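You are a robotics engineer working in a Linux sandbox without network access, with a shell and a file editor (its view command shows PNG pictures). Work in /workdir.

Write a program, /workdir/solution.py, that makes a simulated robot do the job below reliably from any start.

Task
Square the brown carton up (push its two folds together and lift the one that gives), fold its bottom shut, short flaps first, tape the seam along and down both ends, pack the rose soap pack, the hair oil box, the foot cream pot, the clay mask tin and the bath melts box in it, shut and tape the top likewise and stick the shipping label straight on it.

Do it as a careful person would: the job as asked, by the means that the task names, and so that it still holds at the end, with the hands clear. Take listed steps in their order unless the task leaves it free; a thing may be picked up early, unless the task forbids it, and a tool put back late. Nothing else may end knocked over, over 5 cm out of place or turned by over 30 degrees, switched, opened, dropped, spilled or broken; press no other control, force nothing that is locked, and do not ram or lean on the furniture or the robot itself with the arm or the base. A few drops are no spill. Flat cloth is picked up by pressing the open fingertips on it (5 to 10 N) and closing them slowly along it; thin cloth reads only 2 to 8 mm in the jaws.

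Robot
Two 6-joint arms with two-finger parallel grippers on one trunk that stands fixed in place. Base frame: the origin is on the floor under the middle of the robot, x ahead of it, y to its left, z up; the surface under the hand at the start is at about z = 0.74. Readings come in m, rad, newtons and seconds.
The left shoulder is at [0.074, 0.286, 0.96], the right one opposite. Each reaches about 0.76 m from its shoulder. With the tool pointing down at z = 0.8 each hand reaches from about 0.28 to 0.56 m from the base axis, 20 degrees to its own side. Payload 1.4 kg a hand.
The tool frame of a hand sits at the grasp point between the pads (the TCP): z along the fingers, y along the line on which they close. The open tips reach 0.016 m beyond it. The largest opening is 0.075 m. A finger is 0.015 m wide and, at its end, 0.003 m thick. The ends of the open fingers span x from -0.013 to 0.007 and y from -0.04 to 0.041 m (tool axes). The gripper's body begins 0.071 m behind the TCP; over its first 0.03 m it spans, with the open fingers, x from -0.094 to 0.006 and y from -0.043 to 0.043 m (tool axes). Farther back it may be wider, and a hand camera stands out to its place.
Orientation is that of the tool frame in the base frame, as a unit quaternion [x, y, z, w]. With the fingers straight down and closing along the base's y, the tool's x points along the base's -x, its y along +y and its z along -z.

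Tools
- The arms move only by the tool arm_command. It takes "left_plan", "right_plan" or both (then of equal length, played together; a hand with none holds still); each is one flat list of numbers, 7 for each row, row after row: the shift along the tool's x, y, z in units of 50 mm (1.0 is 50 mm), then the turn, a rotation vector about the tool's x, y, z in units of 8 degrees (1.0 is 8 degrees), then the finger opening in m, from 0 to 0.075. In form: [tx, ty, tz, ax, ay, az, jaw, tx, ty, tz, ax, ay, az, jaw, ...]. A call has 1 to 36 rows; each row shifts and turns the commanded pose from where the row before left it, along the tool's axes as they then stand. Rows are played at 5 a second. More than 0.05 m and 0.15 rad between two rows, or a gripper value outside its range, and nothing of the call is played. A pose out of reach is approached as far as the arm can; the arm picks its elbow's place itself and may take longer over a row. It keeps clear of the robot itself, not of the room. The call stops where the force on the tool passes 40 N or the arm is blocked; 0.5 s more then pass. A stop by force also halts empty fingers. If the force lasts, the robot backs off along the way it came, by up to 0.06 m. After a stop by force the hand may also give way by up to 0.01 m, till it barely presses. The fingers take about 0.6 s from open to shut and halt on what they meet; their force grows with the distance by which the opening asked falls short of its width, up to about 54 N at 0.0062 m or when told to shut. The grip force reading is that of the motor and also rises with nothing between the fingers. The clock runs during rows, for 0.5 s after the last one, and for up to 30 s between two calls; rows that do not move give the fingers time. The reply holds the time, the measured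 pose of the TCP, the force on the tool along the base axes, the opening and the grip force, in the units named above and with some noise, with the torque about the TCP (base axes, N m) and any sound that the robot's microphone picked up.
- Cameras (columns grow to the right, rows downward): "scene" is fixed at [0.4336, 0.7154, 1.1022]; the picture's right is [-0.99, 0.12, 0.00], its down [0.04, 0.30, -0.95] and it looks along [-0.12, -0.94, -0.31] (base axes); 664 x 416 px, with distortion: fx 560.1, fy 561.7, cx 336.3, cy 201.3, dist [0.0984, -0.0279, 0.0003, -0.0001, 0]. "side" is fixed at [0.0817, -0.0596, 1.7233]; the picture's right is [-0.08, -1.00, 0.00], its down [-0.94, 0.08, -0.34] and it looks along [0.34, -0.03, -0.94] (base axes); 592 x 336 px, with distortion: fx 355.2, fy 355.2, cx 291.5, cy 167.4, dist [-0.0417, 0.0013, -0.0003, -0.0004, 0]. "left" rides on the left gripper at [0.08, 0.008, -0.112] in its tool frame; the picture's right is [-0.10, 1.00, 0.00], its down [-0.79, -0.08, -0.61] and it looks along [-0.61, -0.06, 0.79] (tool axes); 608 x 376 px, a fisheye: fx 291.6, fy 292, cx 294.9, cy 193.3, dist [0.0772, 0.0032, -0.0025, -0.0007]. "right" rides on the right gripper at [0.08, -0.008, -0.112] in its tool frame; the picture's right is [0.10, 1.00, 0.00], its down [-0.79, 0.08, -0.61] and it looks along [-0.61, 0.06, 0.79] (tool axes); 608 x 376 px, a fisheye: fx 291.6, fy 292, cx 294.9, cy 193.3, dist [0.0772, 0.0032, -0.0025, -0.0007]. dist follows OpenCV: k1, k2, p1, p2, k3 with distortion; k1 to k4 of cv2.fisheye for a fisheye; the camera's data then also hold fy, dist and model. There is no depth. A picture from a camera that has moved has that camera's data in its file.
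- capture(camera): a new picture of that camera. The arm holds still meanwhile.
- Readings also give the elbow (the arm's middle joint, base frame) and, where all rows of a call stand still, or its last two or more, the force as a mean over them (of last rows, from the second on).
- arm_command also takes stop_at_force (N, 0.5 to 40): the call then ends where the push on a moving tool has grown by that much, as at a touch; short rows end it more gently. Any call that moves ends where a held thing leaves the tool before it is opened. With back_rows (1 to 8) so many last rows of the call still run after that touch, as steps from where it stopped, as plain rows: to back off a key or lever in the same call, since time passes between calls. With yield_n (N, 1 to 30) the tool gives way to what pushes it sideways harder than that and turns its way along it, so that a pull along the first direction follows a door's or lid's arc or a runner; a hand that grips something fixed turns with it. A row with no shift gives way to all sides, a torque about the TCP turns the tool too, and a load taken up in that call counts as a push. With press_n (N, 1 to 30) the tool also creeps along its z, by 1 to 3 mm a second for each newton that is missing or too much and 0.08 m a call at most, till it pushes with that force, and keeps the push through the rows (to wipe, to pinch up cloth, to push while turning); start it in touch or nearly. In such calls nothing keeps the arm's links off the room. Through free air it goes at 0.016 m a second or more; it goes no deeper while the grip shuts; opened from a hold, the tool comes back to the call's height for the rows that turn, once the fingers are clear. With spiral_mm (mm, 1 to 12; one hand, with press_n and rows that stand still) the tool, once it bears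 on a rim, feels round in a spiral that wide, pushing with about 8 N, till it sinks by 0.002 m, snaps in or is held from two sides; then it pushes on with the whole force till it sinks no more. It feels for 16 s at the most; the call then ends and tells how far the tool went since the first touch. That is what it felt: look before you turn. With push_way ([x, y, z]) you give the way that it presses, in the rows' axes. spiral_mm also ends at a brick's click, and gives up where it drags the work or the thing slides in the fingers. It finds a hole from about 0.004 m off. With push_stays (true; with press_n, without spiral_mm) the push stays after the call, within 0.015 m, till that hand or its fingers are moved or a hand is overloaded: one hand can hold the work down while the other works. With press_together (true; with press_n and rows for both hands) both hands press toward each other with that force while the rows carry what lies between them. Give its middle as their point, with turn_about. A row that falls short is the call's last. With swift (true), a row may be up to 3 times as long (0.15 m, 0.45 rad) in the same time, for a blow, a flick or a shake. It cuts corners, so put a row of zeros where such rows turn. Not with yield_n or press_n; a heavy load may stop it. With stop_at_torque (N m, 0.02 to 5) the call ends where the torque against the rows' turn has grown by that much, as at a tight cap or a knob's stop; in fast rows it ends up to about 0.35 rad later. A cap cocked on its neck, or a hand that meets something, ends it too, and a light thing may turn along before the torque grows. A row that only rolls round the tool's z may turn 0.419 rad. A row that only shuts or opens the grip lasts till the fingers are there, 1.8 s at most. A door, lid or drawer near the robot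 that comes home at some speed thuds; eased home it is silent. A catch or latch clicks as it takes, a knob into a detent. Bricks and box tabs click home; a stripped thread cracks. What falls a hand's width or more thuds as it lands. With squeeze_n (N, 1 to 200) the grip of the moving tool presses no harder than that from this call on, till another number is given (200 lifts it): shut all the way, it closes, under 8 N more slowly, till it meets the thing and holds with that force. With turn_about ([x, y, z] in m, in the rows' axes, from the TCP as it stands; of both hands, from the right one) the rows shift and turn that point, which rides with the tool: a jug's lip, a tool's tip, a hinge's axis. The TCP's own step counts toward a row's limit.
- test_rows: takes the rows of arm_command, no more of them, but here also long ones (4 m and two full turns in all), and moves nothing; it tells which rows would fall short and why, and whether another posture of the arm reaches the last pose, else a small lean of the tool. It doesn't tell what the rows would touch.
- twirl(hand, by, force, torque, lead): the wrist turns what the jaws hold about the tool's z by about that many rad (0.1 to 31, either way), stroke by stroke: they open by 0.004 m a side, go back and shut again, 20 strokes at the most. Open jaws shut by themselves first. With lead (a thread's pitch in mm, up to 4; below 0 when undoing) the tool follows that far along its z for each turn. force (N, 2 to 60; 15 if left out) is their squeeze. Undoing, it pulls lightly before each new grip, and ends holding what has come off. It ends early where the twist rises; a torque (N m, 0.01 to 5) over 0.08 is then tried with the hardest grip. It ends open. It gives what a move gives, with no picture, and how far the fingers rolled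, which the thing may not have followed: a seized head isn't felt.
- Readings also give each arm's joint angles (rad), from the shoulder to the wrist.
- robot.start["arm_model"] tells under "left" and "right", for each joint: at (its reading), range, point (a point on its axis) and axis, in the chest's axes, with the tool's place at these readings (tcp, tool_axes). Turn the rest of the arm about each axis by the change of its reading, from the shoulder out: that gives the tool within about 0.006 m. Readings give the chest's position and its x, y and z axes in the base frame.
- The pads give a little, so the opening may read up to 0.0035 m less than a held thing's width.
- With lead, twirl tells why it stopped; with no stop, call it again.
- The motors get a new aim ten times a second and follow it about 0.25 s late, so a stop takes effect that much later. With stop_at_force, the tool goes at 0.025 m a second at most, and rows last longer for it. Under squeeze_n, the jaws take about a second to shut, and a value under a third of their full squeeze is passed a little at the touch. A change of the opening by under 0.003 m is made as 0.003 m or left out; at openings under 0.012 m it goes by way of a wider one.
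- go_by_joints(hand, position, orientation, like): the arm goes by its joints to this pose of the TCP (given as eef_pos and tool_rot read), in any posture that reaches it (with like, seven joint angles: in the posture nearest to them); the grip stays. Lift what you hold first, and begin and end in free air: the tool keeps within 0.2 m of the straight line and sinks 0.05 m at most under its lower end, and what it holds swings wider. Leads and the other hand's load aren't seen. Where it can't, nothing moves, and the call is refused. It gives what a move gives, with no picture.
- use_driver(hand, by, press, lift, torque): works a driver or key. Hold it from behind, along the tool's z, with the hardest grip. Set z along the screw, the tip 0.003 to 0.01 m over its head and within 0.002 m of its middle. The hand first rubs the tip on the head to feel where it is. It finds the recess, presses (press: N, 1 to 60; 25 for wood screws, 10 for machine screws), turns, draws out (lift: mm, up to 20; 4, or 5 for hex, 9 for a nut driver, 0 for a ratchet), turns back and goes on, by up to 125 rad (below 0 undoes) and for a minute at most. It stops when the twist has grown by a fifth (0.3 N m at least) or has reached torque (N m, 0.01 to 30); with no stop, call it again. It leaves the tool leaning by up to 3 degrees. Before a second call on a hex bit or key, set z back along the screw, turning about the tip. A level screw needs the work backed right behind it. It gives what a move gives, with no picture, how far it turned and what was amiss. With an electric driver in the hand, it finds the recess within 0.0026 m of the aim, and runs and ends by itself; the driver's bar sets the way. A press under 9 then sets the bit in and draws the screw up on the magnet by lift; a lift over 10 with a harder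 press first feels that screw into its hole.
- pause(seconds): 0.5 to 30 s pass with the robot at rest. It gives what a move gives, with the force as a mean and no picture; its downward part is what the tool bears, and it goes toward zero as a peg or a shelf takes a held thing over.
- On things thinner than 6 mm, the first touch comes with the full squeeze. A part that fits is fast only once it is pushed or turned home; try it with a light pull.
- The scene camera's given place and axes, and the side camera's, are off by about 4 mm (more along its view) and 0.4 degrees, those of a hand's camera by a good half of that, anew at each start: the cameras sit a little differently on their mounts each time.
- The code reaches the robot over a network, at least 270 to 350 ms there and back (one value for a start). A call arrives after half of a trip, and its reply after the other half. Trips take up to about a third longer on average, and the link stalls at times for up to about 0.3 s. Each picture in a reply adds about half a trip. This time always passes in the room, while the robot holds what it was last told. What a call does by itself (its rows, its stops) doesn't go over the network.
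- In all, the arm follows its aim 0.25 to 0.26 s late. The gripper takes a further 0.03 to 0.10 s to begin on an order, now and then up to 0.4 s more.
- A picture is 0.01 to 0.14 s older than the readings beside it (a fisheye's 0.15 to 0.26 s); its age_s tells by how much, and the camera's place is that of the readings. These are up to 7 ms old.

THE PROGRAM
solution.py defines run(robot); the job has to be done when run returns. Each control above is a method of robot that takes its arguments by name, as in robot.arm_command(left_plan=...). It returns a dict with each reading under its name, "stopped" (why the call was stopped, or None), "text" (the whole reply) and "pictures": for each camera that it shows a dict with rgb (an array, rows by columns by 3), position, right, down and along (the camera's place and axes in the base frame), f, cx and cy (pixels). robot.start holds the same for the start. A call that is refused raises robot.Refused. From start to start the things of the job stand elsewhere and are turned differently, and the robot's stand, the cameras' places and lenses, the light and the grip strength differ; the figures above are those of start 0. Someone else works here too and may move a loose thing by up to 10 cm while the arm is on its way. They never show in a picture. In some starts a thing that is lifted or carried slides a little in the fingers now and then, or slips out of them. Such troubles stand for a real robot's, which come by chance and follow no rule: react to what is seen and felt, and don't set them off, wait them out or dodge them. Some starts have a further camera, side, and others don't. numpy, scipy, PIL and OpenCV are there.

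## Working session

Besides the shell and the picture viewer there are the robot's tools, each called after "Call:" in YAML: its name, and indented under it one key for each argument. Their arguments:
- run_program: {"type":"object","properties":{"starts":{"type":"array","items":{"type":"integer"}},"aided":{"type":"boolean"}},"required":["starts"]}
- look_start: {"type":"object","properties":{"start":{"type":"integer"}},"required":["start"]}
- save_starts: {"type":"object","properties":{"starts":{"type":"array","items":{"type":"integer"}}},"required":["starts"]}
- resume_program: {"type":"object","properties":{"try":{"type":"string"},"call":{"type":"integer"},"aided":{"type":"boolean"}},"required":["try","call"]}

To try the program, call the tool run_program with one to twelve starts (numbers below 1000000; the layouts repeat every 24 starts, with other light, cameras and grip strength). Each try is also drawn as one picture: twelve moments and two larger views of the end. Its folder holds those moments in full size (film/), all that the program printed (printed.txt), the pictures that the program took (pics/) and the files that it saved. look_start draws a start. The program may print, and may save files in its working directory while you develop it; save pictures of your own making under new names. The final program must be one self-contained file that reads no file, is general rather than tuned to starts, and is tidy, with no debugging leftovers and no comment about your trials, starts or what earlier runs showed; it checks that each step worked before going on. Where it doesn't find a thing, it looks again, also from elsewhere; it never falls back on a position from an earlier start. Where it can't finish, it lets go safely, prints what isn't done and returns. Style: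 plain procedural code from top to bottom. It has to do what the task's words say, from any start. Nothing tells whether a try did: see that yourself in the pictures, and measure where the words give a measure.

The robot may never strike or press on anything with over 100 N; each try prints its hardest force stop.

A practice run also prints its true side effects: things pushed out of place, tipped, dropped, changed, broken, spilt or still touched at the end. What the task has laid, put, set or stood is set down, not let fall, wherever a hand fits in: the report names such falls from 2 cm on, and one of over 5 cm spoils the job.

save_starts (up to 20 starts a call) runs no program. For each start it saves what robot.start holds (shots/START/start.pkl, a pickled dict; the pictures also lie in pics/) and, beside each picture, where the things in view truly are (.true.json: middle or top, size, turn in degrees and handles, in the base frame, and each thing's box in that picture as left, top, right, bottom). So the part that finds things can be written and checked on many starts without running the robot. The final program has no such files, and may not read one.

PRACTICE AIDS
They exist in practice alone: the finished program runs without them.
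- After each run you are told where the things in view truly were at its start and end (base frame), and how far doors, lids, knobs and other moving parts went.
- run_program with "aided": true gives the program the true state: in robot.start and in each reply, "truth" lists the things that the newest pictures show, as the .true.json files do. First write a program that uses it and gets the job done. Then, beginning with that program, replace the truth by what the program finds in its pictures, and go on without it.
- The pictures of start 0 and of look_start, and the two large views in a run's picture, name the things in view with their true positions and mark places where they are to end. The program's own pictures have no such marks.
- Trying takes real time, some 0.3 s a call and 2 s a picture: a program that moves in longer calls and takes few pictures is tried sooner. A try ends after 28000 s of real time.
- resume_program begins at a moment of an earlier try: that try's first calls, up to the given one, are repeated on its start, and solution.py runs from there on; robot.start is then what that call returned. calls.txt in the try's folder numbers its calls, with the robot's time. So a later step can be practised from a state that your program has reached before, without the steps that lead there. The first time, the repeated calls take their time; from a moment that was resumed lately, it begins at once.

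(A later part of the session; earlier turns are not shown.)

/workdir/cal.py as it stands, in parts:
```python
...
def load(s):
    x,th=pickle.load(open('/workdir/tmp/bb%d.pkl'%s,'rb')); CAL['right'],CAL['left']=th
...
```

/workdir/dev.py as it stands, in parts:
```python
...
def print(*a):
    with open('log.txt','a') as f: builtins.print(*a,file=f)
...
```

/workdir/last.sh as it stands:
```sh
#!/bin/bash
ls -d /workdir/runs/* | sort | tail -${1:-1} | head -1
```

```bash
cd /workdir && cat $(./last.sh)/log.txt
```

```text
[8]  t=14 | l 363 26 770 F 1 -1 0 w0.0 | r 352 -379 772 F -2 1 1 w0.0
[9] touch t=16 | l 358 27 755 F -3 6 12 w0.0 | r 347 -376 757 F -6 -3 30 w0.0
[11] in t=18 | l 356 23 755 F -5 20 26 w0.0 | r 347 -373 757 F -9 -8 30 w0.0
   carton [0.375, -0.105, 0.742] -90.0 0 bB=0 lB=0 rB=0 lT=0 bW=178 lW=2 rW=2
[13] th 2 t=19 | l 356 23 755 F -2 19 26 w0.0 | r 348 -372 758 F -8 -9 28 w0.0
   carton [0.375, -0.105, 0.742] -90.0 0 bB=0 lB=0 rB=0 lT=0 bW=178 lW=2 rW=2
[15] th 6 t=21 | l 356 23 755 F -2 21 28 w0.0 | r 351 -350 764 F 3 -2 0 w0.0
   carton [0.377, -0.095, 0.742] -90.0 0 bB=0 lB=0 rB=0 lT=0 bW=178 lW=2 rW=2
[17] th 10 t=23 | l 356 23 755 F -2 20 28 w0.0 | r 354 -345 776 F 1 -3 -2 w0.0
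   carton [0.378, -0.092, 0.744] -90.0 1 bB=0 lB=0 rB=0 lT=0 bW=178 lW=2 rW=2
[19] th 16 t=25 | l 356 23 755 F -2 21 28 w0.0 | r 354 -344 792 F 1 -3 -2 w0.0
   carton [0.378, -0.091, 0.749] -90.0 4 bB=0 lB=0 rB=0 lT=0 bW=178 lW=2 rW=2
[21] th 25 t=26 | l 356 23 755 F -2 21 28 w0.0 | r 353 -342 811 F 1 -2 -2 w0.0
   carton [0.378, -0.091, 0.754] -90.0 7 bB=0 lB=0 rB=0 lT=0 bW=178 lW=2 rW=2
[23] th 40 t=28 | l 356 23 755 F -3 22 28 w0.0 | r 356 -337 836 F 0 -4 -1 w0.0
   carton [0.378, -0.09, 0.762] -90.0 11 bB=0 fB=0 lB=0 rB=0 lT=0 bW=178 lW=2 rW=2
[25] th 60 t=31 | l 356 23 755 F -2 20 26 w0.0 | r 357 -311 862 F -1 -4 -1 w0.0
   carton [0.379, -0.092, 0.742] -90.0 0 bB=0 fB=0 lB=0 rB=0 lT=0 bW=138 lW=41 rW=41
[27] th 80 t=33 | l 356 23 755 F -2 19 26 w0.0 | r 357 -281 882 F -3 -15 16 w0.0
   carton [0.38, -0.092, 0.742] -89.0 0 bB=0 fB=0 lB=0 rB=0 lT=0 bW=126 lW=53 rW=53
[29] th 95 t=35 | l 356 24 755 F -2 19 26 w0.0 | r 356 -263 887 F -8 -21 30 w0.0
   carton [0.38, -0.092, 0.742] -89.0 0 bB=0 fB=0 lB=0 rB=0 lT=0 bW=119 lW=60 rW=60
[33]  t=40 | l 356 23 755 F -2 20 27 w0.0 | r 354 -327 901 F 0 1 -1 w0.0
   carton [0.38, -0.092, 0.742] -89.0 0 bB=0 fB=0 lB=0 rB=0 lT=0 bW=160 lW=19 rW=19
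```

```bash
cd /workdir; ls; cat dev.py; cat solution.py
```

```text
__pycache__
ba.py
ba2.py
body.py
cal.py
crop.py
dev.py
fitter.py
gen_poses.py
geo.py
gunm.py
kin.py
last.sh
model.py
pics
runs
sheet.py
shots
solution.py
start0
tab.py
tmp
tools_m.py
import numpy as np, cv2, time, pickle, builtins
from scipy.spatial.transform import Rotation as Rot
from kin import *
from geo import *
from cal import *
from gunm import *
from fitter import *
from body import *
from tools_m import montage
np.set_printoptions(precision=3,suppress=True,linewidth=200)
S={'jaw':{},'cmd':{},'held':{}}
A=np.array; Z=A([0,0,1.]); HANDS=('left','right')
def print(*a):
    with open('log.txt','a') as f: builtins.print(*a,file=f)
def init(robot,s=3,n=0):
    S['robot']=robot; S['r']=robot.start; S['n']=n; load(s); S['pics']=[]
    for h in HANDS:
        w=robot.start.get(h+'_width',0.075); S['jaw'][h]=0.0 if robot.start.get(h+'_finger_force',0)>5 or w<0.002 else min(0.075,max(0,w)); S['cmd'][h]=pose(h)
def read(h): r=S['r']; return np.array(r[h+'_eef_pos']),Rot.from_quat(r[h+'_tool_rot']).as_matrix()
def pose(h): return to_true(h,*read(h))
def force(h): return np.array(S['r'][h+'_force'])
def width(h): return S['r'][h+'_width']
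def ang(A,B): return np.linalg.norm(Rot.from_matrix(A.T@B).as_rotvec())
def between(a,b,t): return a[0]+(b[0]-a[0])*t,a[1]@Rot.from_rotvec(Rot.from_matrix(a[1].T@b[1]).as_rotvec()*t).as_matrix()
def call(**kw):
    r=S['robot'].arm_command(**kw); S['r']=r; S['n']+=1
    S.setdefault('calls',[]).append((kw,r)); pickle.dump((S['robot'].start,S['calls']),open('calls.pkl','wb'))
    if r['stopped']: print('   STOPPED',r['stopped'][:90])
    extra=[l for l in r['text'].split('\n') if 'sound' in l.lower() or 'microphone' in l.lower() or 'heard' in l.lower()]
    if extra: print('   SOUND',extra)
    return r
def move(left=None,right=None,step=0.03,turnstep=0.12,hold=0,keep=False,**kw):
    P={h:([w] if isinstance(w,tuple) else w) for h,w in(('left',left),('right',right)) if w is not None}
    cur={h:(S['cmd'][h] if keep is True or keep==h else pose(h)) for h in P}; last={h:to_read(h,*cur[h]) for h in P}; rows={h:[] for h in P}; least=1
    for k in range(len(next(iter(P.values())))):
        tg={h:(np.array(P[h][k][0],float),P[h][k][1]) for h in P}
        n=max(max(1,int(np.ceil(max(np.linalg.norm(tg[h][0]-cur[h][0])/step,ang(cur[h][1],tg[h][1])/turnstep)-1e-6))) for h in P)
        for h in P:
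            if len(P[h][k])>2: S['jaw'][h]=P[h][k][2]
            worst=1
            for i in range(n):
                p,R=to_read(h,*between(cur[h],tg[h],(i+1)/n)); p0,R0=last[h]; last[h]=(p,R); q,m=ik(h,p,R)
                if m<worst: worst,qq=m,q
                rows[h].append([*(R0.T@(p-p0)/0.05),*(Rot.from_matrix(R0.T@R).as_rotvec()/np.radians(8)),S['jaw'][h]])
            if worst<0: print('   unreachable',h,tg[h][0],np.round(np.degrees(qq)),round(worst,2))
        for t in np.linspace(0,1,n+1)[1:]:
            B=[whole(h,between(cur[h],tg[h],t) if h in P else pose(h),S['jaw'][h] if S['jaw'][h]>0 else min(width(h),0.03),S['held'].get(h)) for h in HANDS]; least=min(least,gap(*B))
        cur=tg
    if least<0.01: print('   CLOSE hands %.3f'%least)
    if least<-0.012 and not S.get('dare'): raise RuntimeError('collision')
    for h in P: rows[h]+=[[0]*6+[S['jaw'][h]]]*hold
    for i in range(0,len(rows[h]),36):
        r=call(**{h+'_plan':[float(v) for row in rows[h][i:i+36] for v in row] for h in P},**kw)
        if r['stopped']: break
    for h in P: S['cmd'][h]=pose(h) if r['stopped'] else cur[h]
    return r
def settle(left=None,right=None,tol=0.002,n=2):
    for _ in range(n):
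        bad={h:w for h,w in(('left',left),('right',right)) if w is not None and (np.linalg.norm(pose(h)[0]-w[0])>tol or ang(pose(h)[1],w[1])>0.025)}
        if not bad: break
        move(**bad)
def go(left=None,right=None,**kw):
    r=move(left,right,**kw)
    if not r['stopped']: settle(*[(w[-1] if isinstance(w,list) else w) for w in(left,right)])
    return S['r']
def jgo(h,T,floor=0.85,jaw=None):
    q0=ik(h,*pose(h))[0]; q1=ik(h,T[0],T[1])[0]; n=int(np.ceil(np.abs(q1-q0).max()/0.1))
    if jaw is not None: S['jaw'][h]=jaw
    H=np.vstack(hand_parts(0.075)); w=[fk(h,q0+(q1-q0)*t) for t in np.linspace(0,1,n+1)[1:-1]]
    w=[(p+[0,0,max(0,floor-(p+H@R.T)[:,2].min())],R) for p,R in w]+[T]
    return go(**{h:w},step=0.045,turnstep=0.14)
def rel(h,d,**kw):
    p,R=S['cmd'][h] if kw.get('keep') else pose(h); return move(**{h:(p+d,R)},**kw)
def grip(h,w,**kw):
    S['jaw'][h]=w; return call(**{h+'_plan':[0]*6+[w]},**kw)
def cap(c,tag=None):
    r=S['robot'].capture(camera=c); S['n']+=1
    if 'truth' in r: S['truth']={t['name']:t for t in r['truth']}
    pic=r['pictures'][c]
    if c in HANDS: pic=fixpic(c,pic)
    pic['name']=c; pic['hands']={h:(pose(h),width(h)) for h in HANDS}; pic['tag']='%s %s'%(S['n'],tag or '')
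    S['pics'].append(pic); pickle.dump(S['pics'],open('pics.pkl','wb'))
    return pic
def carton():
    T=S.get('truth',{}); c=T.get('brown carton',{})
    nm=lambda k:k[13]+({'w':'W','b':'B','t':'T'}[k[13:].split()[1][0]])
    print('   carton',c.get('centre'),c.get('yaw'),c.get('tilt'),' '.join('%s=%d'%(nm(k),t['now']) for k,t in sorted(T.items(),key=lambda kv:nm(kv[0])[::-1] if 'now' in kv[1] else '') if 'now' in t))
def show(tag=''):
    r=S['r']; print('[%d] %s t=%.0f'%(S['n'],tag,r['t']),*['| %s %d %d %d F %d %d %d w%.1f'%(h[0],*np.round(pose(h)[0]*1000),*np.round(force(h)),width(h)*1000) for h in HANDS])
def tip(t,R,jaw=None): return (np.array(t,float)-0.016*R[:,2],R)+(() if jaw is None else (jaw,))
def look(c='side',tag=None): cap(c,tag); carton(); return S.get('truth')
def viewpose(h,eye,target,prefer=None):
    t,M=MNT[h]; eye=A(eye,float); d=A(target)-eye; d/=np.linalg.norm(d); best=None
    for a in range(0,360,10):
        F=tool(d,[0.01,0.02,1])@turn([0,0,1],a)@turn([1,0,0],-18); R=F@M; p=eye-R@t; o=HANDS[h=='left']; m=min(ik(h,p,R)[1],0.4)+20*min(0,gap(whole(h,(p,R),0.02),whole(o,pose(o),0.02,S['held'].get(o)))-0.04)+(0.3*F[:,1]@prefer if prefer is not None else 0)
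        if best is None or m>best[0]: best=(m,p,R)
    return best[1],best[2]
KP=A([80,80,80,10,10,10.])
def loaded(h,T,c,F):
    q=ik(h,T[0],T[1])[0]; _,_,P,Ax=fk(h,q,True); p0,R0=fk(h,q); p,R=fk(h,q+np.cross(Ax,c-P)@F/KP)
    return (T[0]+p-p0,R@R0.T@T[1])+tuple(T[2:])
import sys; sys.path.insert(0,'/workdir')
from dev import *
def run(robot):
    init(robot); X=0.365
    RL=tool([0.3,-0.6,-1],[-1,0,0]); RR=tool([0.45,0.2,-1],[-1,0,0])
    tl=A([X,0.018,0.742]); tr=A([X-0.01,-0.375,0.742])
    jgo('left',tip(tl+0.14*Z,RL),jaw=0); jgo('right',tip(tr+0.12*Z,RR),jaw=0)
    go(left=tip(tl+0.015*Z,RL),right=tip(tr+0.015*Z,RR)); show()
    move(left=tip(tl-0.004*Z,RL),right=tip(tr-0.004*Z,RR),step=0.005); show('touch'); cap('right')
    move(left=tip([X,0.004,0.739],RL),right=tip([X-0.01,-0.362,0.740],RR),step=0.005,keep=True); show('in'); look()
    def C(th,below,pre):
        t=np.radians(th); return tip([X-0.01,-0.212-0.15*np.cos(t)+pre-0.1*below,0.749+0.15*np.sin(t)-below],RR)
    for th,below,pre in((2,0.012,0.010),(6,0.012,0.018),(10,0.012,0.026),(16,0.012,0.026),(25,0.014,0.018),(40,0.022,0.008),(60,0.03,0.003),(80,0.03,0.0),(95,0.03,0)):
        move(right=C(th,below,pre),step=0.01,keep=True); show('th %d'%th); look()
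    cap('scene')
    rel('right',A([0,-0.09,0]),step=0.01); rel('right',A([0,-0.03,0.05])); show(); look()
```

```bash
cd /workdir; cat kin.py; cat geo.py; cat cal.py; cat body.py; cat gunm.py; cat last.sh; cat sheet.py; cat crop.py
```

```text
import numpy as np
from scipy.spatial.transform import Rotation as Rot
LIM=np.array([[-2.583,3.019],[-1.536,2.059],[0.035,3.054],[-1.536,1.536],[0.035,3.107],[-2.059,2.059]])
def tool(z,x):
    z=np.array(z,float); z/=np.linalg.norm(z); x=np.array(x,float); x=x-z*(x@z); x/=np.linalg.norm(x)
    return np.c_[x,np.cross(z,x),z]
def turn(axis,deg):
    a=np.array(axis,float); return Rot.from_rotvec(a/np.linalg.norm(a)*np.radians(deg)).as_matrix()
def ik(hand,p,R):
    side=1 if hand=='left' else -1
    x,z=R[:,0],R[:,2]
    w=np.asarray(p)-0.1663*z-0.044*x-[0.06,0.3*side,0.96]
    yaw=np.arctan2(w[1],w[0]); er=np.array([np.cos(yaw),np.sin(yaw),0]); n=np.array([-er[1],er[0],0])
    b=np.arcsin(np.clip(z@n,-1,1)); phi=np.arctan2(-z[2],z@er)
    if phi<-2: phi+=2*np.pi
    u=np.sin(phi)*er+np.array([0,0,np.cos(phi)])
    roll=np.arctan2(np.cross(-u,x)@z,-u@x)
    r=w@er-0.02-0.074*np.cos(phi); h=w[2]+0.074*np.sin(phi)
    L1,L2=0.264,np.hypot(0.245,0.06); D=np.hypot(r,h)
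    c=(D*D-L1*L1-L2*L2)/(2*L1*L2); over=max(0,D-L1-L2)
    g=np.arccos(np.clip(c,-1,1))
    q2=np.arctan2(r,h)-np.arctan2(L2*np.sin(g),L1+L2*np.cos(g)); q3=g+np.arctan2(0.06,0.245)
    q=np.array([-side*yaw,q2,q3,phi-q2-q3+np.pi/2,np.pi/2+side*b,-side*roll])
    m=min((q-LIM[:,0]).min(),(LIM[:,1]-q).min(),(L1+L2-D)*8)
    return q,m
def fk(hand,q,full=False):
    side=1 if hand=='left' else -1
    p=np.array([0.06,0.3*side,0.96]); R=np.eye(3); P=[];A=[]
    for off,ax,a in (((0,0,0),(0,0,-side),q[0]),((0.02,0,0),(0,1,0),q[1]),((0,0,0.264),(0,1,0),q[2]-np.pi/2),((0.245,0,0.06),(0,1,0),q[3]),((0.074,0,0),(0,0,side),q[4]-np.pi/2),((0,0,0),(-side,0,0),q[5])):
        p=p+R@off; P.append(p); A.append(R@np.array(ax,float)); R=R@Rot.from_rotvec(np.array(ax,float)*a).as_matrix()
    R=R@np.array([[0,0,1.],[0,1,0],[-1,0,0]]); p=p+R@[0.044,0,0.1663]
    return (p,R,np.array(P),np.array(A)) if full else (p,R)
def joints(r,h): return np.delete(np.array(r[h+'_joint angles']),2)
def boxpts(x,y,z): return np.array([[a,b,c] for a in x for b in y for c in z],float)
SECT=[(0.016,-0.008,0.003),(-0.012,-0.023,0.011),(-0.037,-0.05,0.021),(-0.053,-0.092,0.029),(-0.064,-0.092,0.029)]
def hand_parts(w):
    parts=[]
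    for s in(1,-1):
        for a,b in zip(SECT,SECT[1:]):
            parts.append(np.vstack([boxpts((k[1],0.007),(s*w/2,s*(w/2+k[2])),(k[0],)) for k in(a,b)]))
    parts.append(boxpts((-0.094,0.006),(-0.043,0.043),(-0.062,-0.10)))
    parts.append(boxpts((-0.075,-0.013),(-0.03,0.03),(-0.10,-0.2)))
    parts.append(boxpts((0.07,0.10),(-0.02,0.02),(-0.103,-0.134)))
    parts.append(boxpts((-0.02,0.08),(-0.01,0.01),(-0.118,-0.132)))
    return parts
import numpy as np, cv2, json
from scipy.spatial.transform import Rotation as Rot
def loadpic(base):
    d=json.load(open(base+'.json'))
    for k in('position','right','down','along','dist'):
        if k in d: d[k]=np.array(d[k],float)
    d['rgb']=cv2.imread(base+'.png')[:,:,::-1].copy()
    return d
def camR(c): return np.array([c['right'],c['down'],c['along']],float)
def project(c,P):
    P=np.asarray(P,float); X=(P-c['position'])@camR(c).T
    k=c['dist']
    if c['model']=='fisheye':
        r=np.hypot(X[...,0],X[...,1])+1e-12; th=np.arctan2(r,X[...,2]); t2=th*th
        s=th*(1+t2*(k[0]+t2*(k[1]+t2*(k[2]+t2*k[3]))))/r
        x,y=X[...,0]*s,X[...,1]*s
    else:
        z=np.maximum(X[...,2],1e-3); a,b=X[...,0]/z,X[...,1]/z; r2=np.minimum(a*a+b*b,2.0)
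        s=1+r2*(k[0]+r2*(k[1]+r2*k[4]))
        x=a*s+2*k[2]*a*b+k[3]*(r2+2*a*a); y=b*s+k[2]*(r2+2*b*b)+2*k[3]*a*b
    return np.stack([c['f']*x+c['cx'],c['fy']*y+c['cy']],-1)
def rays(c,uv):
    uv=np.asarray(uv,float); x=(uv[...,0]-c['cx'])/c['f']; y=(uv[...,1]-c['cy'])/c['fy']; k=c['dist']
    if c['model']=='fisheye':
        rd=np.hypot(x,y)+1e-12; th=rd.copy()
        for _ in range(8):
            t2=th*th; th=rd/(1+t2*(k[0]+t2*(k[1]+t2*(k[2]+t2*k[3]))))
        d=np.stack([x/rd*np.sin(th),y/rd*np.sin(th),np.cos(th)],-1)
    else:
        a,b=x.copy(),y.copy()
        for _ in range(8):
            r2=a*a+b*b; s=1+r2*(k[0]+r2*(k[1]+r2*k[4]))
            a,b=(x-2*k[2]*a*b-k[3]*(r2+2*a*a))/s,(y-k[2]*(r2+2*b*b)-2*k[3]*a*b)/s
        d=np.stack([a,b,np.ones_like(a)],-1); d/=np.linalg.norm(d,axis=-1,keepdims=True)
    return d@camR(c)
def onz(c,uv,z):
    d=rays(c,uv); return c['position']+d*((z-c['position'][2])/d[...,2])[...,None]
def ortho(c,z,x0=0.1,x1=0.85,y0=-0.75,y1=0.45,res=0.001):
    xs=np.arange(x1,x0,-res); ys=np.arange(y1,y0,-res)
    P=np.stack([*np.meshgrid(xs,ys,indexing='ij'),np.full((len(xs),len(ys)),z)],-1)
    uv=project(c,P).astype(np.float32)
    return cv2.remap(c['rgb'],uv[...,0],uv[...,1],cv2.INTER_CUBIC)
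def triang(cs,uvs):
    A=np.zeros((3,3));b=np.zeros(3)
    for c,uv in zip(cs,uvs):
        d=rays(c,np.array(uv,float)); M=np.eye(3)-np.outer(d,d); A+=M; b+=M@c['position']
    p=np.linalg.solve(A,b)
    return p,[np.round(project(c,p)-uv,1) for c,uv in zip(cs,uvs)]
import numpy as np, pickle
from kin import *
SAG=np.array([0,0,0,0.3,0.4,0.1])
def gravity(h,q):
    p,R,P,A=fk(h,q,True)
    ms=[(1,(P[1]+P[2])/2,1.4),(2,(P[2]+P[3])/2,1.0),(3,(P[3]+P[4])/2,0.45),(4,P[4],0.4),(5,p+R@[-0.03,0,-0.09],0.7)]
    return np.array([sum(np.cross(c-P[j],[0,0,-9.81*m])@A[j] for k,c,m in ms if k>=j) for j in range(6)])
CAL={}
def load(s):
    x,th=pickle.load(open('/workdir/tmp/bb%d.pkl'%s,'rb')); CAL['right'],CAL['left']=th
def true_of(h,q):
    t=CAL[h]; tau=gravity(h,q)
    dq=t[:6]+np.r_[0,t[17:22]*tau[1:]+t[22:27]*np.tanh(tau[1:]/0.05)]
    p,R=fk(h,q+np.radians(dq)); b=np.array([0.06,0.3 if h=='left' else -0.3,0.96]); Q=Rot.from_rotvec(np.radians([t[9],t[10],0])).as_matrix()
    return b+Q@(p-b)+t[6:9]/1000,Q@R
def to_true(h,p,R):
    q,_=ik(h,p,R); p0,R0=fk(h,q); p1,R1=true_of(h,q)
    return p+p1-p0,R1@R0.T@R
def to_read(h,p,R):
    a,A=np.array(p,float),R
    for _ in range(4):
        b,B=to_true(h,a,A); a=a+p-b; A=R@B.T@A
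    return a,A
MOUNT={'left':(np.array([0.08,0.008,-0.112]),np.array([[-0.10,1.00,0.00],[-0.79,-0.08,-0.61],[-0.61,-0.06,0.79]]))}
def fixcam(h,c,p,R):
    P,Q=to_true(h,p,R); t=CAL[h]; c=dict(c); M=Q@Rot.from_rotvec(np.radians(t[14:17])).as_matrix()@R.T
    c['position']=P+Q@(R.T@(c['position']-p)+t[11:14]/1000)
    for k in('right','down','along'): c[k]=M@c[k]
    return c
def mount(h):
    r=pickle.load(open('/workdir/shots/3/start.pkl','rb')); c=r['pictures'][h]; R=Rot.from_quat(r[h+'_tool_rot']).as_matrix()
    return R.T@(c['position']-r[h+'_eef_pos']),np.array([c['right'],c['down'],c['along']])@R
MNT={h:mount(h) for h in('left','right')}
def fixpic(h,c):
    t,M=MNT[h]; R=Rot.from_matrix(np.array([c['right'],c['down'],c['along']]).T@M).as_matrix()
    return fixcam(h,c,c['position']-R@t,R)
import numpy as np
from kin import *
from scipy.spatial.distance import cdist
def rod(a,b,r,r2=None):
    a,b=np.array(a,float),np.array(b,float); n=int(np.ceil(np.linalg.norm(b-a)/min(r,r2 or r)))+1
    return np.c_[np.linspace(a,b,n),np.linspace(r,r2 or r,n)]
def hand_balls(w):
    B=[]
    for s in(1,-1):
        y=lambda t:s*(w/2+t)
        B+=[rod((0,y(0),0.011),(0,y(0.012),-0.055),0.007,0.014),rod((-0.002,y(0),0.011),(-0.042,y(0.008),-0.04),0.007,0.014),rod((-0.042,y(0.01),-0.045),(-0.08,y(0.014),-0.06),0.014),rod((-0.02,y(0.012),-0.055),(-0.04,y(0.012),-0.055),0.015)]
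    for y in(-0.025,0,0.025): B.append(rod((-0.074,y,-0.083),(-0.014,y,-0.083),0.023))
    B+=[rod((-0.044,0,-0.11),(-0.044,0,-0.18),0.038),rod((0.0,0,-0.125),(0.07,0,-0.122),0.011),[[0.085,0,-0.119,0.022]]]
    return np.vstack(B)
def put(B,T): return np.c_[B[:,:3]@T[1].T+T[0],B[:,3]]
def arm_balls(h,T):
    _,_,P,_=fk(h,ik(h,T[0],T[1])[0],True)
    return np.vstack([rod(P[1],P[2],0.05),rod(P[2],P[3],0.045),rod(P[3],P[4],0.045)])
GUN_BALLS=np.vstack([rod((-0.175,0.033,0),(-0.283,0.033,0),0.018),rod((0,0,-0.02),(0,0,0.015),0.013),rod((-0.02,0.015,-0.01),(-0.06,0.03,-0.01),0.022),rod((-0.02,0.015,0.01),(-0.06,0.03,0.01),0.02)]+[[[-0.105+0.034*np.cos(t),0.06+0.034*np.sin(t),u,0.021] for t in np.arange(10)*0.628 for u in(-0.012,0.008)]])
def gap(a,b): return (cdist(a[:,:3],b[:,:3])-a[:,3:]-b[:,3]).min()
def whole(h,T,w,held=None):
    B=[put(hand_balls(w),T),arm_balls(h,T)]
    if held is not None: B.append(put(held,T))
    return np.vstack(B)
import numpy as np
def circ(c,r,z,n=24): return [np.array([c[0]+r*np.cos(t),c[1]+r*np.sin(t),z]) for t in np.linspace(0,2*np.pi,n+1)]
def poly(p): return list(zip(p,p[1:]))
def boxe(x,y,z):
    E=[]
    for a in x:
        for b in y: E.append((np.array([a,b,z[0]]),np.array([a,b,z[1]])))
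    for a in x:
        for c in z: E.append((np.array([a,y[0],c]),np.array([a,y[1],c])))
    for b in y:
        for c in z: E.append((np.array([x[0],b,c]),np.array([x[1],b,c])))
    return E
def gun_edges():
    E=[]
    for z in(-0.024,0.024): E+=poly(circ((0,0),0.012,z,12))+poly(circ((-0.108,0.0594),0.054,z))
    E+=poly(circ((-0.108,0.0594),0.038,0.024))
    E+=boxe((-0.292,-0.166),(0.030,0.052),(-0.017,0.017))
    E+=[(np.array([-0.012,0.0245,-0.025]),np.array([-0.012,0.0245,0.025]))]
    return E
def place(E,p,R): return [(p+R@a,p+R@b) for a,b in E]
from kin import *
def gun_at(p,sig,al):
    s,a=np.radians([sig,al]); e=np.array([np.cos(s),np.sin(s),0]); Z=np.array([0,0,1.])
    h=np.cos(a)*e-np.sin(a)*Z; n=np.cos(a)*Z+np.sin(a)*e
    return np.array(p,float),np.c_[h,n,np.cross(h,n)]
def grip_of(lam,flip=False,h=-0.192,u=-0.006):
    l=np.radians(lam); R=tool([np.sin(l),0,-np.cos(l)],[1 if flip else -1,0,0]); return np.array([h,0.0335,u]),R
def comp(a,b): return a[0]+a[1]@b[0],a[1]@b[1]
def inv(a): return -a[1].T@a[0],a[1].T
#!/bin/bash
ls -d /workdir/runs/* | sort | tail -${1:-1} | head -1
import sys,pickle,subprocess,numpy as np
from tools_m import montage
a=sys.argv[1:]; d=a[0] if a[0].startswith('runs') else subprocess.check_output(['./last.sh',a[0]],text=True).strip()
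P=pickle.load(open(d+'/pics.pkl','rb')); cols=int(a[1]); sc=float(a[2])
if len(a)>3: P=[p for p in P if p['name'] in a[3].split(',') or p['tag'].split()[0] in a[3].split(',')]
montage([np.clip(255*(p['rgb'][:,:,::-1]/255.)**0.8,0,255).astype(np.uint8) for p in P],'tmp/a.png',cols,sc,[p['tag'] for p in P])
import sys,pickle,subprocess,numpy as np
from tools_m import montage
from geo import *
a=sys.argv[1:]; d=a[0] if a[0].startswith('runs') else subprocess.check_output(['./last.sh',a[0]],text=True).strip()
P=pickle.load(open(d+'/pics.pkl','rb')); cols=int(a[1]); sc=float(a[2]); c=np.array(eval(a[3])); w,h=eval(a[4])
if len(a)>5: P=[p for p in P if p['name'] in a[5].split(',') or p['tag'].split()[0] in a[5].split(',')]
ims=[]
for p in P:
    u=project(p,c); ims.append(np.clip(255*(cv2.getRectSubPix(p['rgb'],(w,h),(round(u[0])+0.5*(w%2==0),round(u[1])+0.5*(h%2==0)))[:,:,::-1]/255.)**0.8,0,255).astype(np.uint8))
montage(ims,'tmp/a.png',cols,sc,[p['tag'] for p in P])
```

```bash
cd /workdir; cat fitter.py; cat model.py; ls runs; ls runs/017_start3; python3 -c "
import json;d=json.load(open('shots/3/pics/000_side.true.json'));print(json.dumps(d)[:6000])"
```

```text
import numpy as np, cv2
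from scipy.ndimage import map_coordinates
from geo import *
from kin import *
CHANNELS=np.array([[0.2,0.2,0.2],[2.0,-2.0,0.0],[0.0,1.2,-1.2]])
def prep(c):
    if 'log' not in c:
        c['log']=np.log(cv2.GaussianBlur(c['rgb'].astype(np.float32),(0,0),0.7)+10)@CHANNELS.T.astype(np.float32)
    if 'free' not in c: c['free']=np.ones(c['rgb'].shape[:2],np.uint8)
    return c
def blot(c,parts,grow=3):
    m=np.zeros(c['rgb'].shape[:2],np.uint8)
    for P in parts:
        P=np.vstack([P,((P[:,None]+P)/2).reshape(-1,3)]); P=P[(P-c['position'])@c['along']>0.005]
        if len(P)>2: cv2.fillConvexPoly(m,cv2.convexHull(project(c,P).clip(-3000,3000).astype(np.int32)),1)
    c['free']=prep(c)['free']&(1-cv2.dilate(m,np.ones((2*grow+1,)*2,np.uint8)))
def sample(im,uv):
    s=uv.shape[:-1]; uv=uv.reshape(s[0],-1,2).astype(np.float32)
    return cv2.remap(im,uv[...,0],uv[...,1],cv2.INTER_LINEAR if im.dtype==np.float32 else cv2.INTER_NEAREST).reshape(s+im.shape[2:])
def hidden(eye,P,faces,slack=0.004):
    out=np.zeros(len(P),bool); d=P-eye
    for F in faces:
        n=np.cross(F[1]-F[0],F[2]-F[0]); n=n/np.linalg.norm(n); t=((F[0]-eye)@n)/(d@n+1e-12); X=eye+d*t[:,None]
        side=np.cross(n,np.roll(F,-1,0)-F); side/=np.linalg.norm(side,axis=1,keepdims=True)
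        out|=(t>0)&(t<1)&(np.abs((P-F[0])@n)>slack*0.3)&((1-t)*np.linalg.norm(d,axis=1)>slack)&((X@side.T-(F*side).sum(1)).min(1)>-0.0005)
    return out
def line(a,b,n): 
    t=(np.arange(n)+0.5)/n; return np.stack([a+(b-a)*t[:,None],np.tile((b-a)/np.linalg.norm(b-a),(n,1))],1)
def ring(c,r,n):
    t=np.arange(n)*2*np.pi/n; e=np.c_[np.cos(t),np.sin(t),0*t]
    return np.stack([np.array(c)+r*e,e[:,[1,0,2]]*[-1,1,0]],1)
def profile(c,S,reach):
    u=project(c,S[:,0]); t=project(c,S[:,0]+0.001*S[:,1])-u; t/=np.linalg.norm(t,axis=1,keepdims=True)+1e-9; n=t[:,::-1]*[1,-1]
    o=np.arange(-reach-1.5,reach+1.6,0.5); G=u[:,None,None]+o[None,:,None,None]*n[:,None,None]+np.array([-2,-1,0,1,2.])[None,None,:,None]*t[:,None,None]
    v=sample(c['log'],G).mean(2); ok=sample(c['free'],G).min(2)
    g=np.linalg.norm(v[:,4:]-v[:,:-4],axis=2)*ok[:,4:]*ok[:,:-4]
    return u,n,o[2:-2],g,ok[:,len(o)//2]>0
def fit(pics,model,x0,sd,reaches=(10,6,4,2.5,2.5),camsd=None,x=None):
    x0=np.array(x0,float); x=x0.copy() if x is None else np.array(x,float); sd=np.array(sd,float); m=len(x)
    y=np.zeros((len(pics),6))
    for reach in reaches:
        obs=[]
        for k,c in enumerate(pics):
            cc=shifted(prep(c),y[k]); S,faces,keep=model(x,c['position']); keep=keep&~hidden(c['position'],S[:,0],faces)&((S[:,0]-c['position'])@c['along']>0.02)
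            idx=np.where(keep)[0]
            if len(idx)==0: continue
            u,n,o,g,ok=profile(cc,S[idx],reach)
            pk=(g[:,1:-1]>=g[:,:-2])&(g[:,1:-1]>g[:,2:]); sc=np.minimum(g[:,1:-1],0.3)**0.7*pk*np.exp(-0.5*(o[1:-1]/reach*1.3)**2); b=sc.argmax(1)+1; r=np.arange(len(b))
            gm,ga,gb=g[r,b],g[r,b-1],g[r,b+1]; off=o[b]+0.25*(gb-ga)/np.maximum(2*gm-ga-gb,1e-6)
            w=np.clip((gm-0.025)/0.08,0,1)*ok*(sc.max(1)>0)
            obs.append((k,idx,u+n*np.clip(off,-reach,reach)[:,None],n,w,ok))
        def res(v):
            out=[]
            for k,idx,u,n,w,ok in obs:
                cc=shifted(pics[k],v[m+6*k:m+6*k+6]) if camsd is not None else pics[k]
                out.append(((project(cc,model(v[:m],pics[k]['position'])[0][idx,0])-u)*n).sum(1))
            return np.concatenate(out)
        v=np.r_[x,y.ravel()] if camsd is not None else x; s=np.r_[sd,np.tile(camsd,len(pics))] if camsd is not None else sd; v0=np.r_[x0,np.zeros(len(v)-m)]
        W=np.concatenate([o[4] for o in obs]); r=res(v); J=np.array([(res(v+e*1e-3)-r)/1e-3 for e in np.diag(s)]).T; d=np.zeros(len(v))
        for _ in range(5):
            e=r+J@d; w=W/(1+(e/(0.3*reach))**2)/(0.8*reach)**2; A=J.T@(J*w[:,None])+np.eye(len(v))
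            d=-np.linalg.solve(A,J.T@(r*w)+(v-v0)/s)
        v=v+d*s; x=v[:m]
        if camsd is not None: y=v[m:].reshape(-1,6)
    seen=np.concatenate([o[5] for o in obs])
    return x,dict(q=(W*(np.abs(e)<1.3)).sum()/max(1,seen.sum()),n=seen.sum(),sd=(np.sqrt(np.diag(np.linalg.inv(A)))*s)[:m],y=y)
def shifted(c,d):
    if not np.any(d): return c
    c=dict(c); Q=Rot.from_rotvec(d[3:]).as_matrix(); c['position']=c['position']+d[:3]
    for k in('right','down','along'): c[k]=Q@c[k]
    return c
def overlay(c,model,x,s=1):
    im=cv2.resize(c['rgb'][:,:,::-1],None,fx=s,fy=s,interpolation=cv2.INTER_CUBIC); prep(c)
    S,faces,keep=model(x,c['position']); keep=keep&~hidden(c['position'],S[:,0],faces)&((S[:,0]-c['position'])@c['along']>0.02)
    if keep.any():
      u=project(c,S[keep,0]); ok=sample(c['free'],u[:,None])[:,0]
      for p,o in zip((u+0.5)*s-0.5,ok): cv2.circle(im,tuple(np.round(p*8).astype(int).clip(-30000,30000).tolist()),8,(0,0,255) if o else (255,0,0),-1,cv2.LINE_AA,3)
    return im
def boxfaces(x,y,z):
    P=boxpts(x,y,z); return [P[list(i)] for i in((0,1,3,2),(4,6,7,5),(0,4,5,1),(2,3,7,6),(0,2,6,4),(1,5,7,3))]
def cylinder(c,r,z0,z1,eye,n=32):
    c=np.array([c[0],c[1],0.]); d=(eye-c)*[1,1,0]; D=np.linalg.norm(d); d/=D; e=np.array([-d[1],d[0],0]); k=min(r/D,0.99)
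    tang=[c+r*(k*d+s*np.sqrt(1-k*k)*e) for s in(1,-1)]
    a,b=ring(c+[0,0,z0],r,n),ring(c+[0,0,z1],r,n); front=(a[:,0]-c)@d>r*k
    S=np.vstack([a,b]+[line(t+[0,0,z0],t+[0,0,z1],5) for t in tang]); keep=np.r_[front|(eye[2]<z0),front|(eye[2]>z1),np.ones(10,bool)]
    q=ring(c,r*0.97,10)[:,0]; t0,t1=[c+(t-c)*0.95 for t in tang]
    return S,[q+[0,0,z0+0.001],q+[0,0,z1-0.001],np.array([t0+[0,0,z0],t1+[0,0,z0],t1+[0,0,z1],t0+[0,0,z1]])],keep
def block(x,y,z,eye,n=(8,8,8),inner=True):
    B=(x,y,z); S=[];keep=[]
    for ax in range(3):
        i,j=(ax+1)%3,(ax+2)%3
        for a in(0,1):
            for b in(0,1):
                p=np.zeros((2,3)); p[:,ax]=B[ax]; p[:,i]=B[i][a]; p[:,j]=B[j][b]; S.append(line(p[0],p[1],n[ax]))
                va,vb=(eye[i]-B[i][a])*(2*a-1)>0,(eye[j]-B[j][b])*(2*b-1)>0; keep+=[(va or vb) if inner else va!=vb]*n[ax]
    return np.vstack(S),boxfaces(*[(a+0.001,b-0.001) for a,b in B]),np.array(keep)
def placed(parts,p,R):
    S=np.vstack([a[0] for a in parts])@R.T; S[:,0]+=p
    return S,[F@R.T+p for a in parts for F in a[1]],np.concatenate([a[2] for a in parts])
import numpy as np, cv2, json
from geo import *
def truth(s,folder=None):
    T={}
    for c in ['scene','side','left','right']:
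        try: d=json.load(open('shots/%d/pics/000_%s.true.json'%(s,c)))
        except: continue
        for t in d['things']: T[t['name']]=t
    if 'brown carton' not in T:
        t=T['brown carton inside']; a=np.radians(t['yaw']); T['brown carton']=dict(centre=[t['top'][0]-0.042*np.sin(a),t['top'][1]+0.042*np.cos(a),0.742],yaw=t['yaw'])
    return T
def flat_edges(c,yaw):
    a=np.radians(yaw); u=np.array([np.cos(a),np.sin(a),0]); v=np.array([-u[1],u[0],0]); c=np.array([c[0],c[1],0])
    P=lambda s,t,z:c+s*u+t*v+[0,0,z]
    zl=lambda s:0.7475+(s+0.105)/0.15*0.005 if s<0.045 else 0.7525
    poly=[(-0.105,-0.119),(0.042,-0.119),(0.045,-0.046),(0.048,-0.123),(0.255,-0.123),(0.255,0.123),(0.048,0.123),(0.045,0.046),(0.042,0.119),(-0.105,0.119)]
    pts=[P(s,t,zl(s)) for s,t in poly]
    return [(pts[i],pts[(i+1)%len(pts)]) for i in range(len(pts))]
def box_edges(c,size,yaw,round_=False):
    a=np.radians(yaw); u=np.array([np.cos(a),np.sin(a),0]); v=np.array([-u[1],u[0],0]); c=np.array(c)
    if round_: pts=[c+size[0]/2*(np.cos(t)*u+np.sin(t)*v)+[0,0,size[2]/2] for t in np.linspace(0,2*np.pi,13)[:-1]]
    else: pts=[c+i*size[0]/2*u+j*size[1]/2*v+[0,0,size[2]/2] for i,j in((1,1),(1,-1),(-1,-1),(-1,1))]
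    return [(pts[i],pts[(i+1)%len(pts)]) for i in range(len(pts))]
def all_edges(T):
    E=flat_edges(T['brown carton']['centre'],T['brown carton']['yaw'])
    for n in ['rose soap pack','hair oil box','foot cream pot','clay mask tin','bath melts box','shipping label']:
        if n in T: E+=box_edges(T[n]['centre'],T[n]['size'],T[n]['yaw'],n[:4] in('foot','clay'))
    return E
def draw(c,E,im=None,col=(0,0,255),s=1):
    if im is None: im=cv2.resize(c['rgb'][:,:,::-1],None,fx=s,fy=s,interpolation=cv2.INTER_CUBIC)
    for a,b in E:
        P=np.linspace(a,b,8)
        if ((P-c['position'])@c['along']).min()<0.01: continue
        uv=(project(c,P)+0.5)*s-0.5
        cv2.polylines(im,[np.round(uv*8).astype(np.int32)],False,col,1,cv2.LINE_AA,3)
    return im
003_start3
004_start3
005_start3
006_start3
007_start3
008_start3
009_start0
009_start3
009_start6
011_start3
012_start3
013_start3
014_start3
015_start3
016_start3
017_start3
calls.pkl
calls.txt
film
film.png
log.txt
pics
pics.pkl
printed.txt
solution.py
{"time_s": 0.0, "things": [{"name": "brown carton", "centre": [0.375, -0.105, 0.742], "size": [0.21, 0.096, 0.004], "yaw": -90.0, "tilt": 0, "foot_top_z": [0.74, 0.743]}, {"name": "rose soap pack", "centre": [0.257, 0.204, 0.754], "size": [0.078, 0.05, 0.028], "yaw": 66.0, "tilt": 0, "foot_top_z": [0.74, 0.768], "box": [299, 110, 323, 127]}, {"name": "brown carton inside", "top": [0.333, -0.105, 0.818], "size": [0.198, 0.138], "yaw": -90.0}, {"name": "hair oil box", "centre": [0.394, 0.24, 0.757], "size": [0.092, 0.034, 0.034], "yaw": -119.0, "tilt": 0, "foot_top_z": [0.74, 0.774], "box": [324, 143, 354, 156]}, {"name": "foot cream pot", "centre": [0.347, 0.14, 0.759], "size": [0.05, 0.05, 0.038], "yaw": 87.0, "tilt": 0, "foot_top_z": [0.74, 0.778], "box": [298, 141, 314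, 158]}, {"name": "clay mask tin", "centre": [0.451, 0.057, 0.754], "size": [0.054, 0.054, 0.028], "yaw": 37.0, "tilt": 0, "foot_top_z": [0.74, 0.768], "box": [288, 181, 305, 198]}, {"name": "bath melts box", "centre": [0.544, 0.042, 0.758], "size": [0.056, 0.046, 0.036], "yaw": -46.0, "tilt": 0, "foot_top_z": [0.74, 0.776], "box": [296, 207, 315, 229]}, {"name": "shipping label", "centre": [0.522, 0.182, 0.815], "size": [0.076, 0.114, 0.0], "yaw": -78.0, "tilt": 0, "foot_top_z": [0.814, 0.816], "box": [323, 169, 365, 214]}, {"name": "purple face cloth", "centre": [0.302, 0.435, 0.768], "corners": [[0.26, 0.496, 0.762], [0.268, 0.32, 0.743], [0.325, 0.349, 0.765], [0.325, 0.547, 0.743]], "top_z": 0.818, "own_corners": [[0.325, 0.547, 0.743], [0.36, 0.43, 0.745], [0.268, 0.32, 0.743], [0.366, 0.452, 0.786]], "lies_open": 0.21, "box": [342, 81, 409, 118]}, {"name": "brown carton left bottom flap", "centre": [0.293, -0.075, 0.748], "handles": [[0.263, -0.099, 0.749]], "moves": "turns", "axis": [0.0, -1.0, 0.03], "pivot": [0.331, -0.075, 0.748], "now": 0.0, "shut_open": [90.0, 0.0], "box": [217, 144, 265, 183]}, {"name": "brown carton front bottom flap", "centre": [0.289, -0.105, 0.742], "handles": [[0.259, -0.071, 0.742]], "moves": "turns", "axis": [0.0, 1.0, 0.0], "pivot": [0.327, -0.105, 0.742], "now": 0.0, "shut_open": [90.0, 0.0], "box": [216, 143, 254, 183]}, {"name": "brown carton left wall", "centre": [0.375, -0.075, 0.748], "moves": "turns", "axis": [-1.0, 0.0, 0.0], "pivot": [0.375, -0.15, 0.749], "now": 2.0, "shut_open": [90.0, 0.0], "box": [224, 164, 277, 208]}, {"name": "brown carton back bottom flap", "centre": [0.289, -0.255, 0.751], "handles": [[0.259, -0.289, 0.751]], "moves": "turns", "axis": [0.0, -1.0, 0.0], "pivot": [0.327, -0.255, 0.751], "now": 0.0, "shut_open":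 [90.0, 0.0], "box": [156, 167, 223, 210]}, {"name": "brown carton left top flap", "centre": [0.457, -0.075, 0.748], "handles": [[0.487, -0.075, 0.748]], "moves": "turns", "axis": [0.0, 1.0, -0.03], "pivot": [0.419, -0.075, 0.748], "now": 0.0, "shut_open": [90.0, 0.0], "box": [236, 189, 285, 229]}, {"name": "brown carton back wall", "centre": [0.375, -0.255, 0.751], "moves": "turns", "axis": [-1.0, 0.0, 0.0], "pivot": [0.375, -0.36, 0.749], "now": 178.0, "shut_open": [90.0, 0.0], "box": [164, 182, 236, 238]}, {"name": "brown carton front top flap", "centre": [0.461, -0.105, 0.742], "handles": [[0.491, -0.105, 0.742]], "moves": "turns", "axis": [0.0, -1.0, 0.0], "pivot": [0.423, -0.105, 0.742], "now": 0.0, "shut_open": [90.0, 0.0], "box": [235, 210, 286, 235]}]}
```

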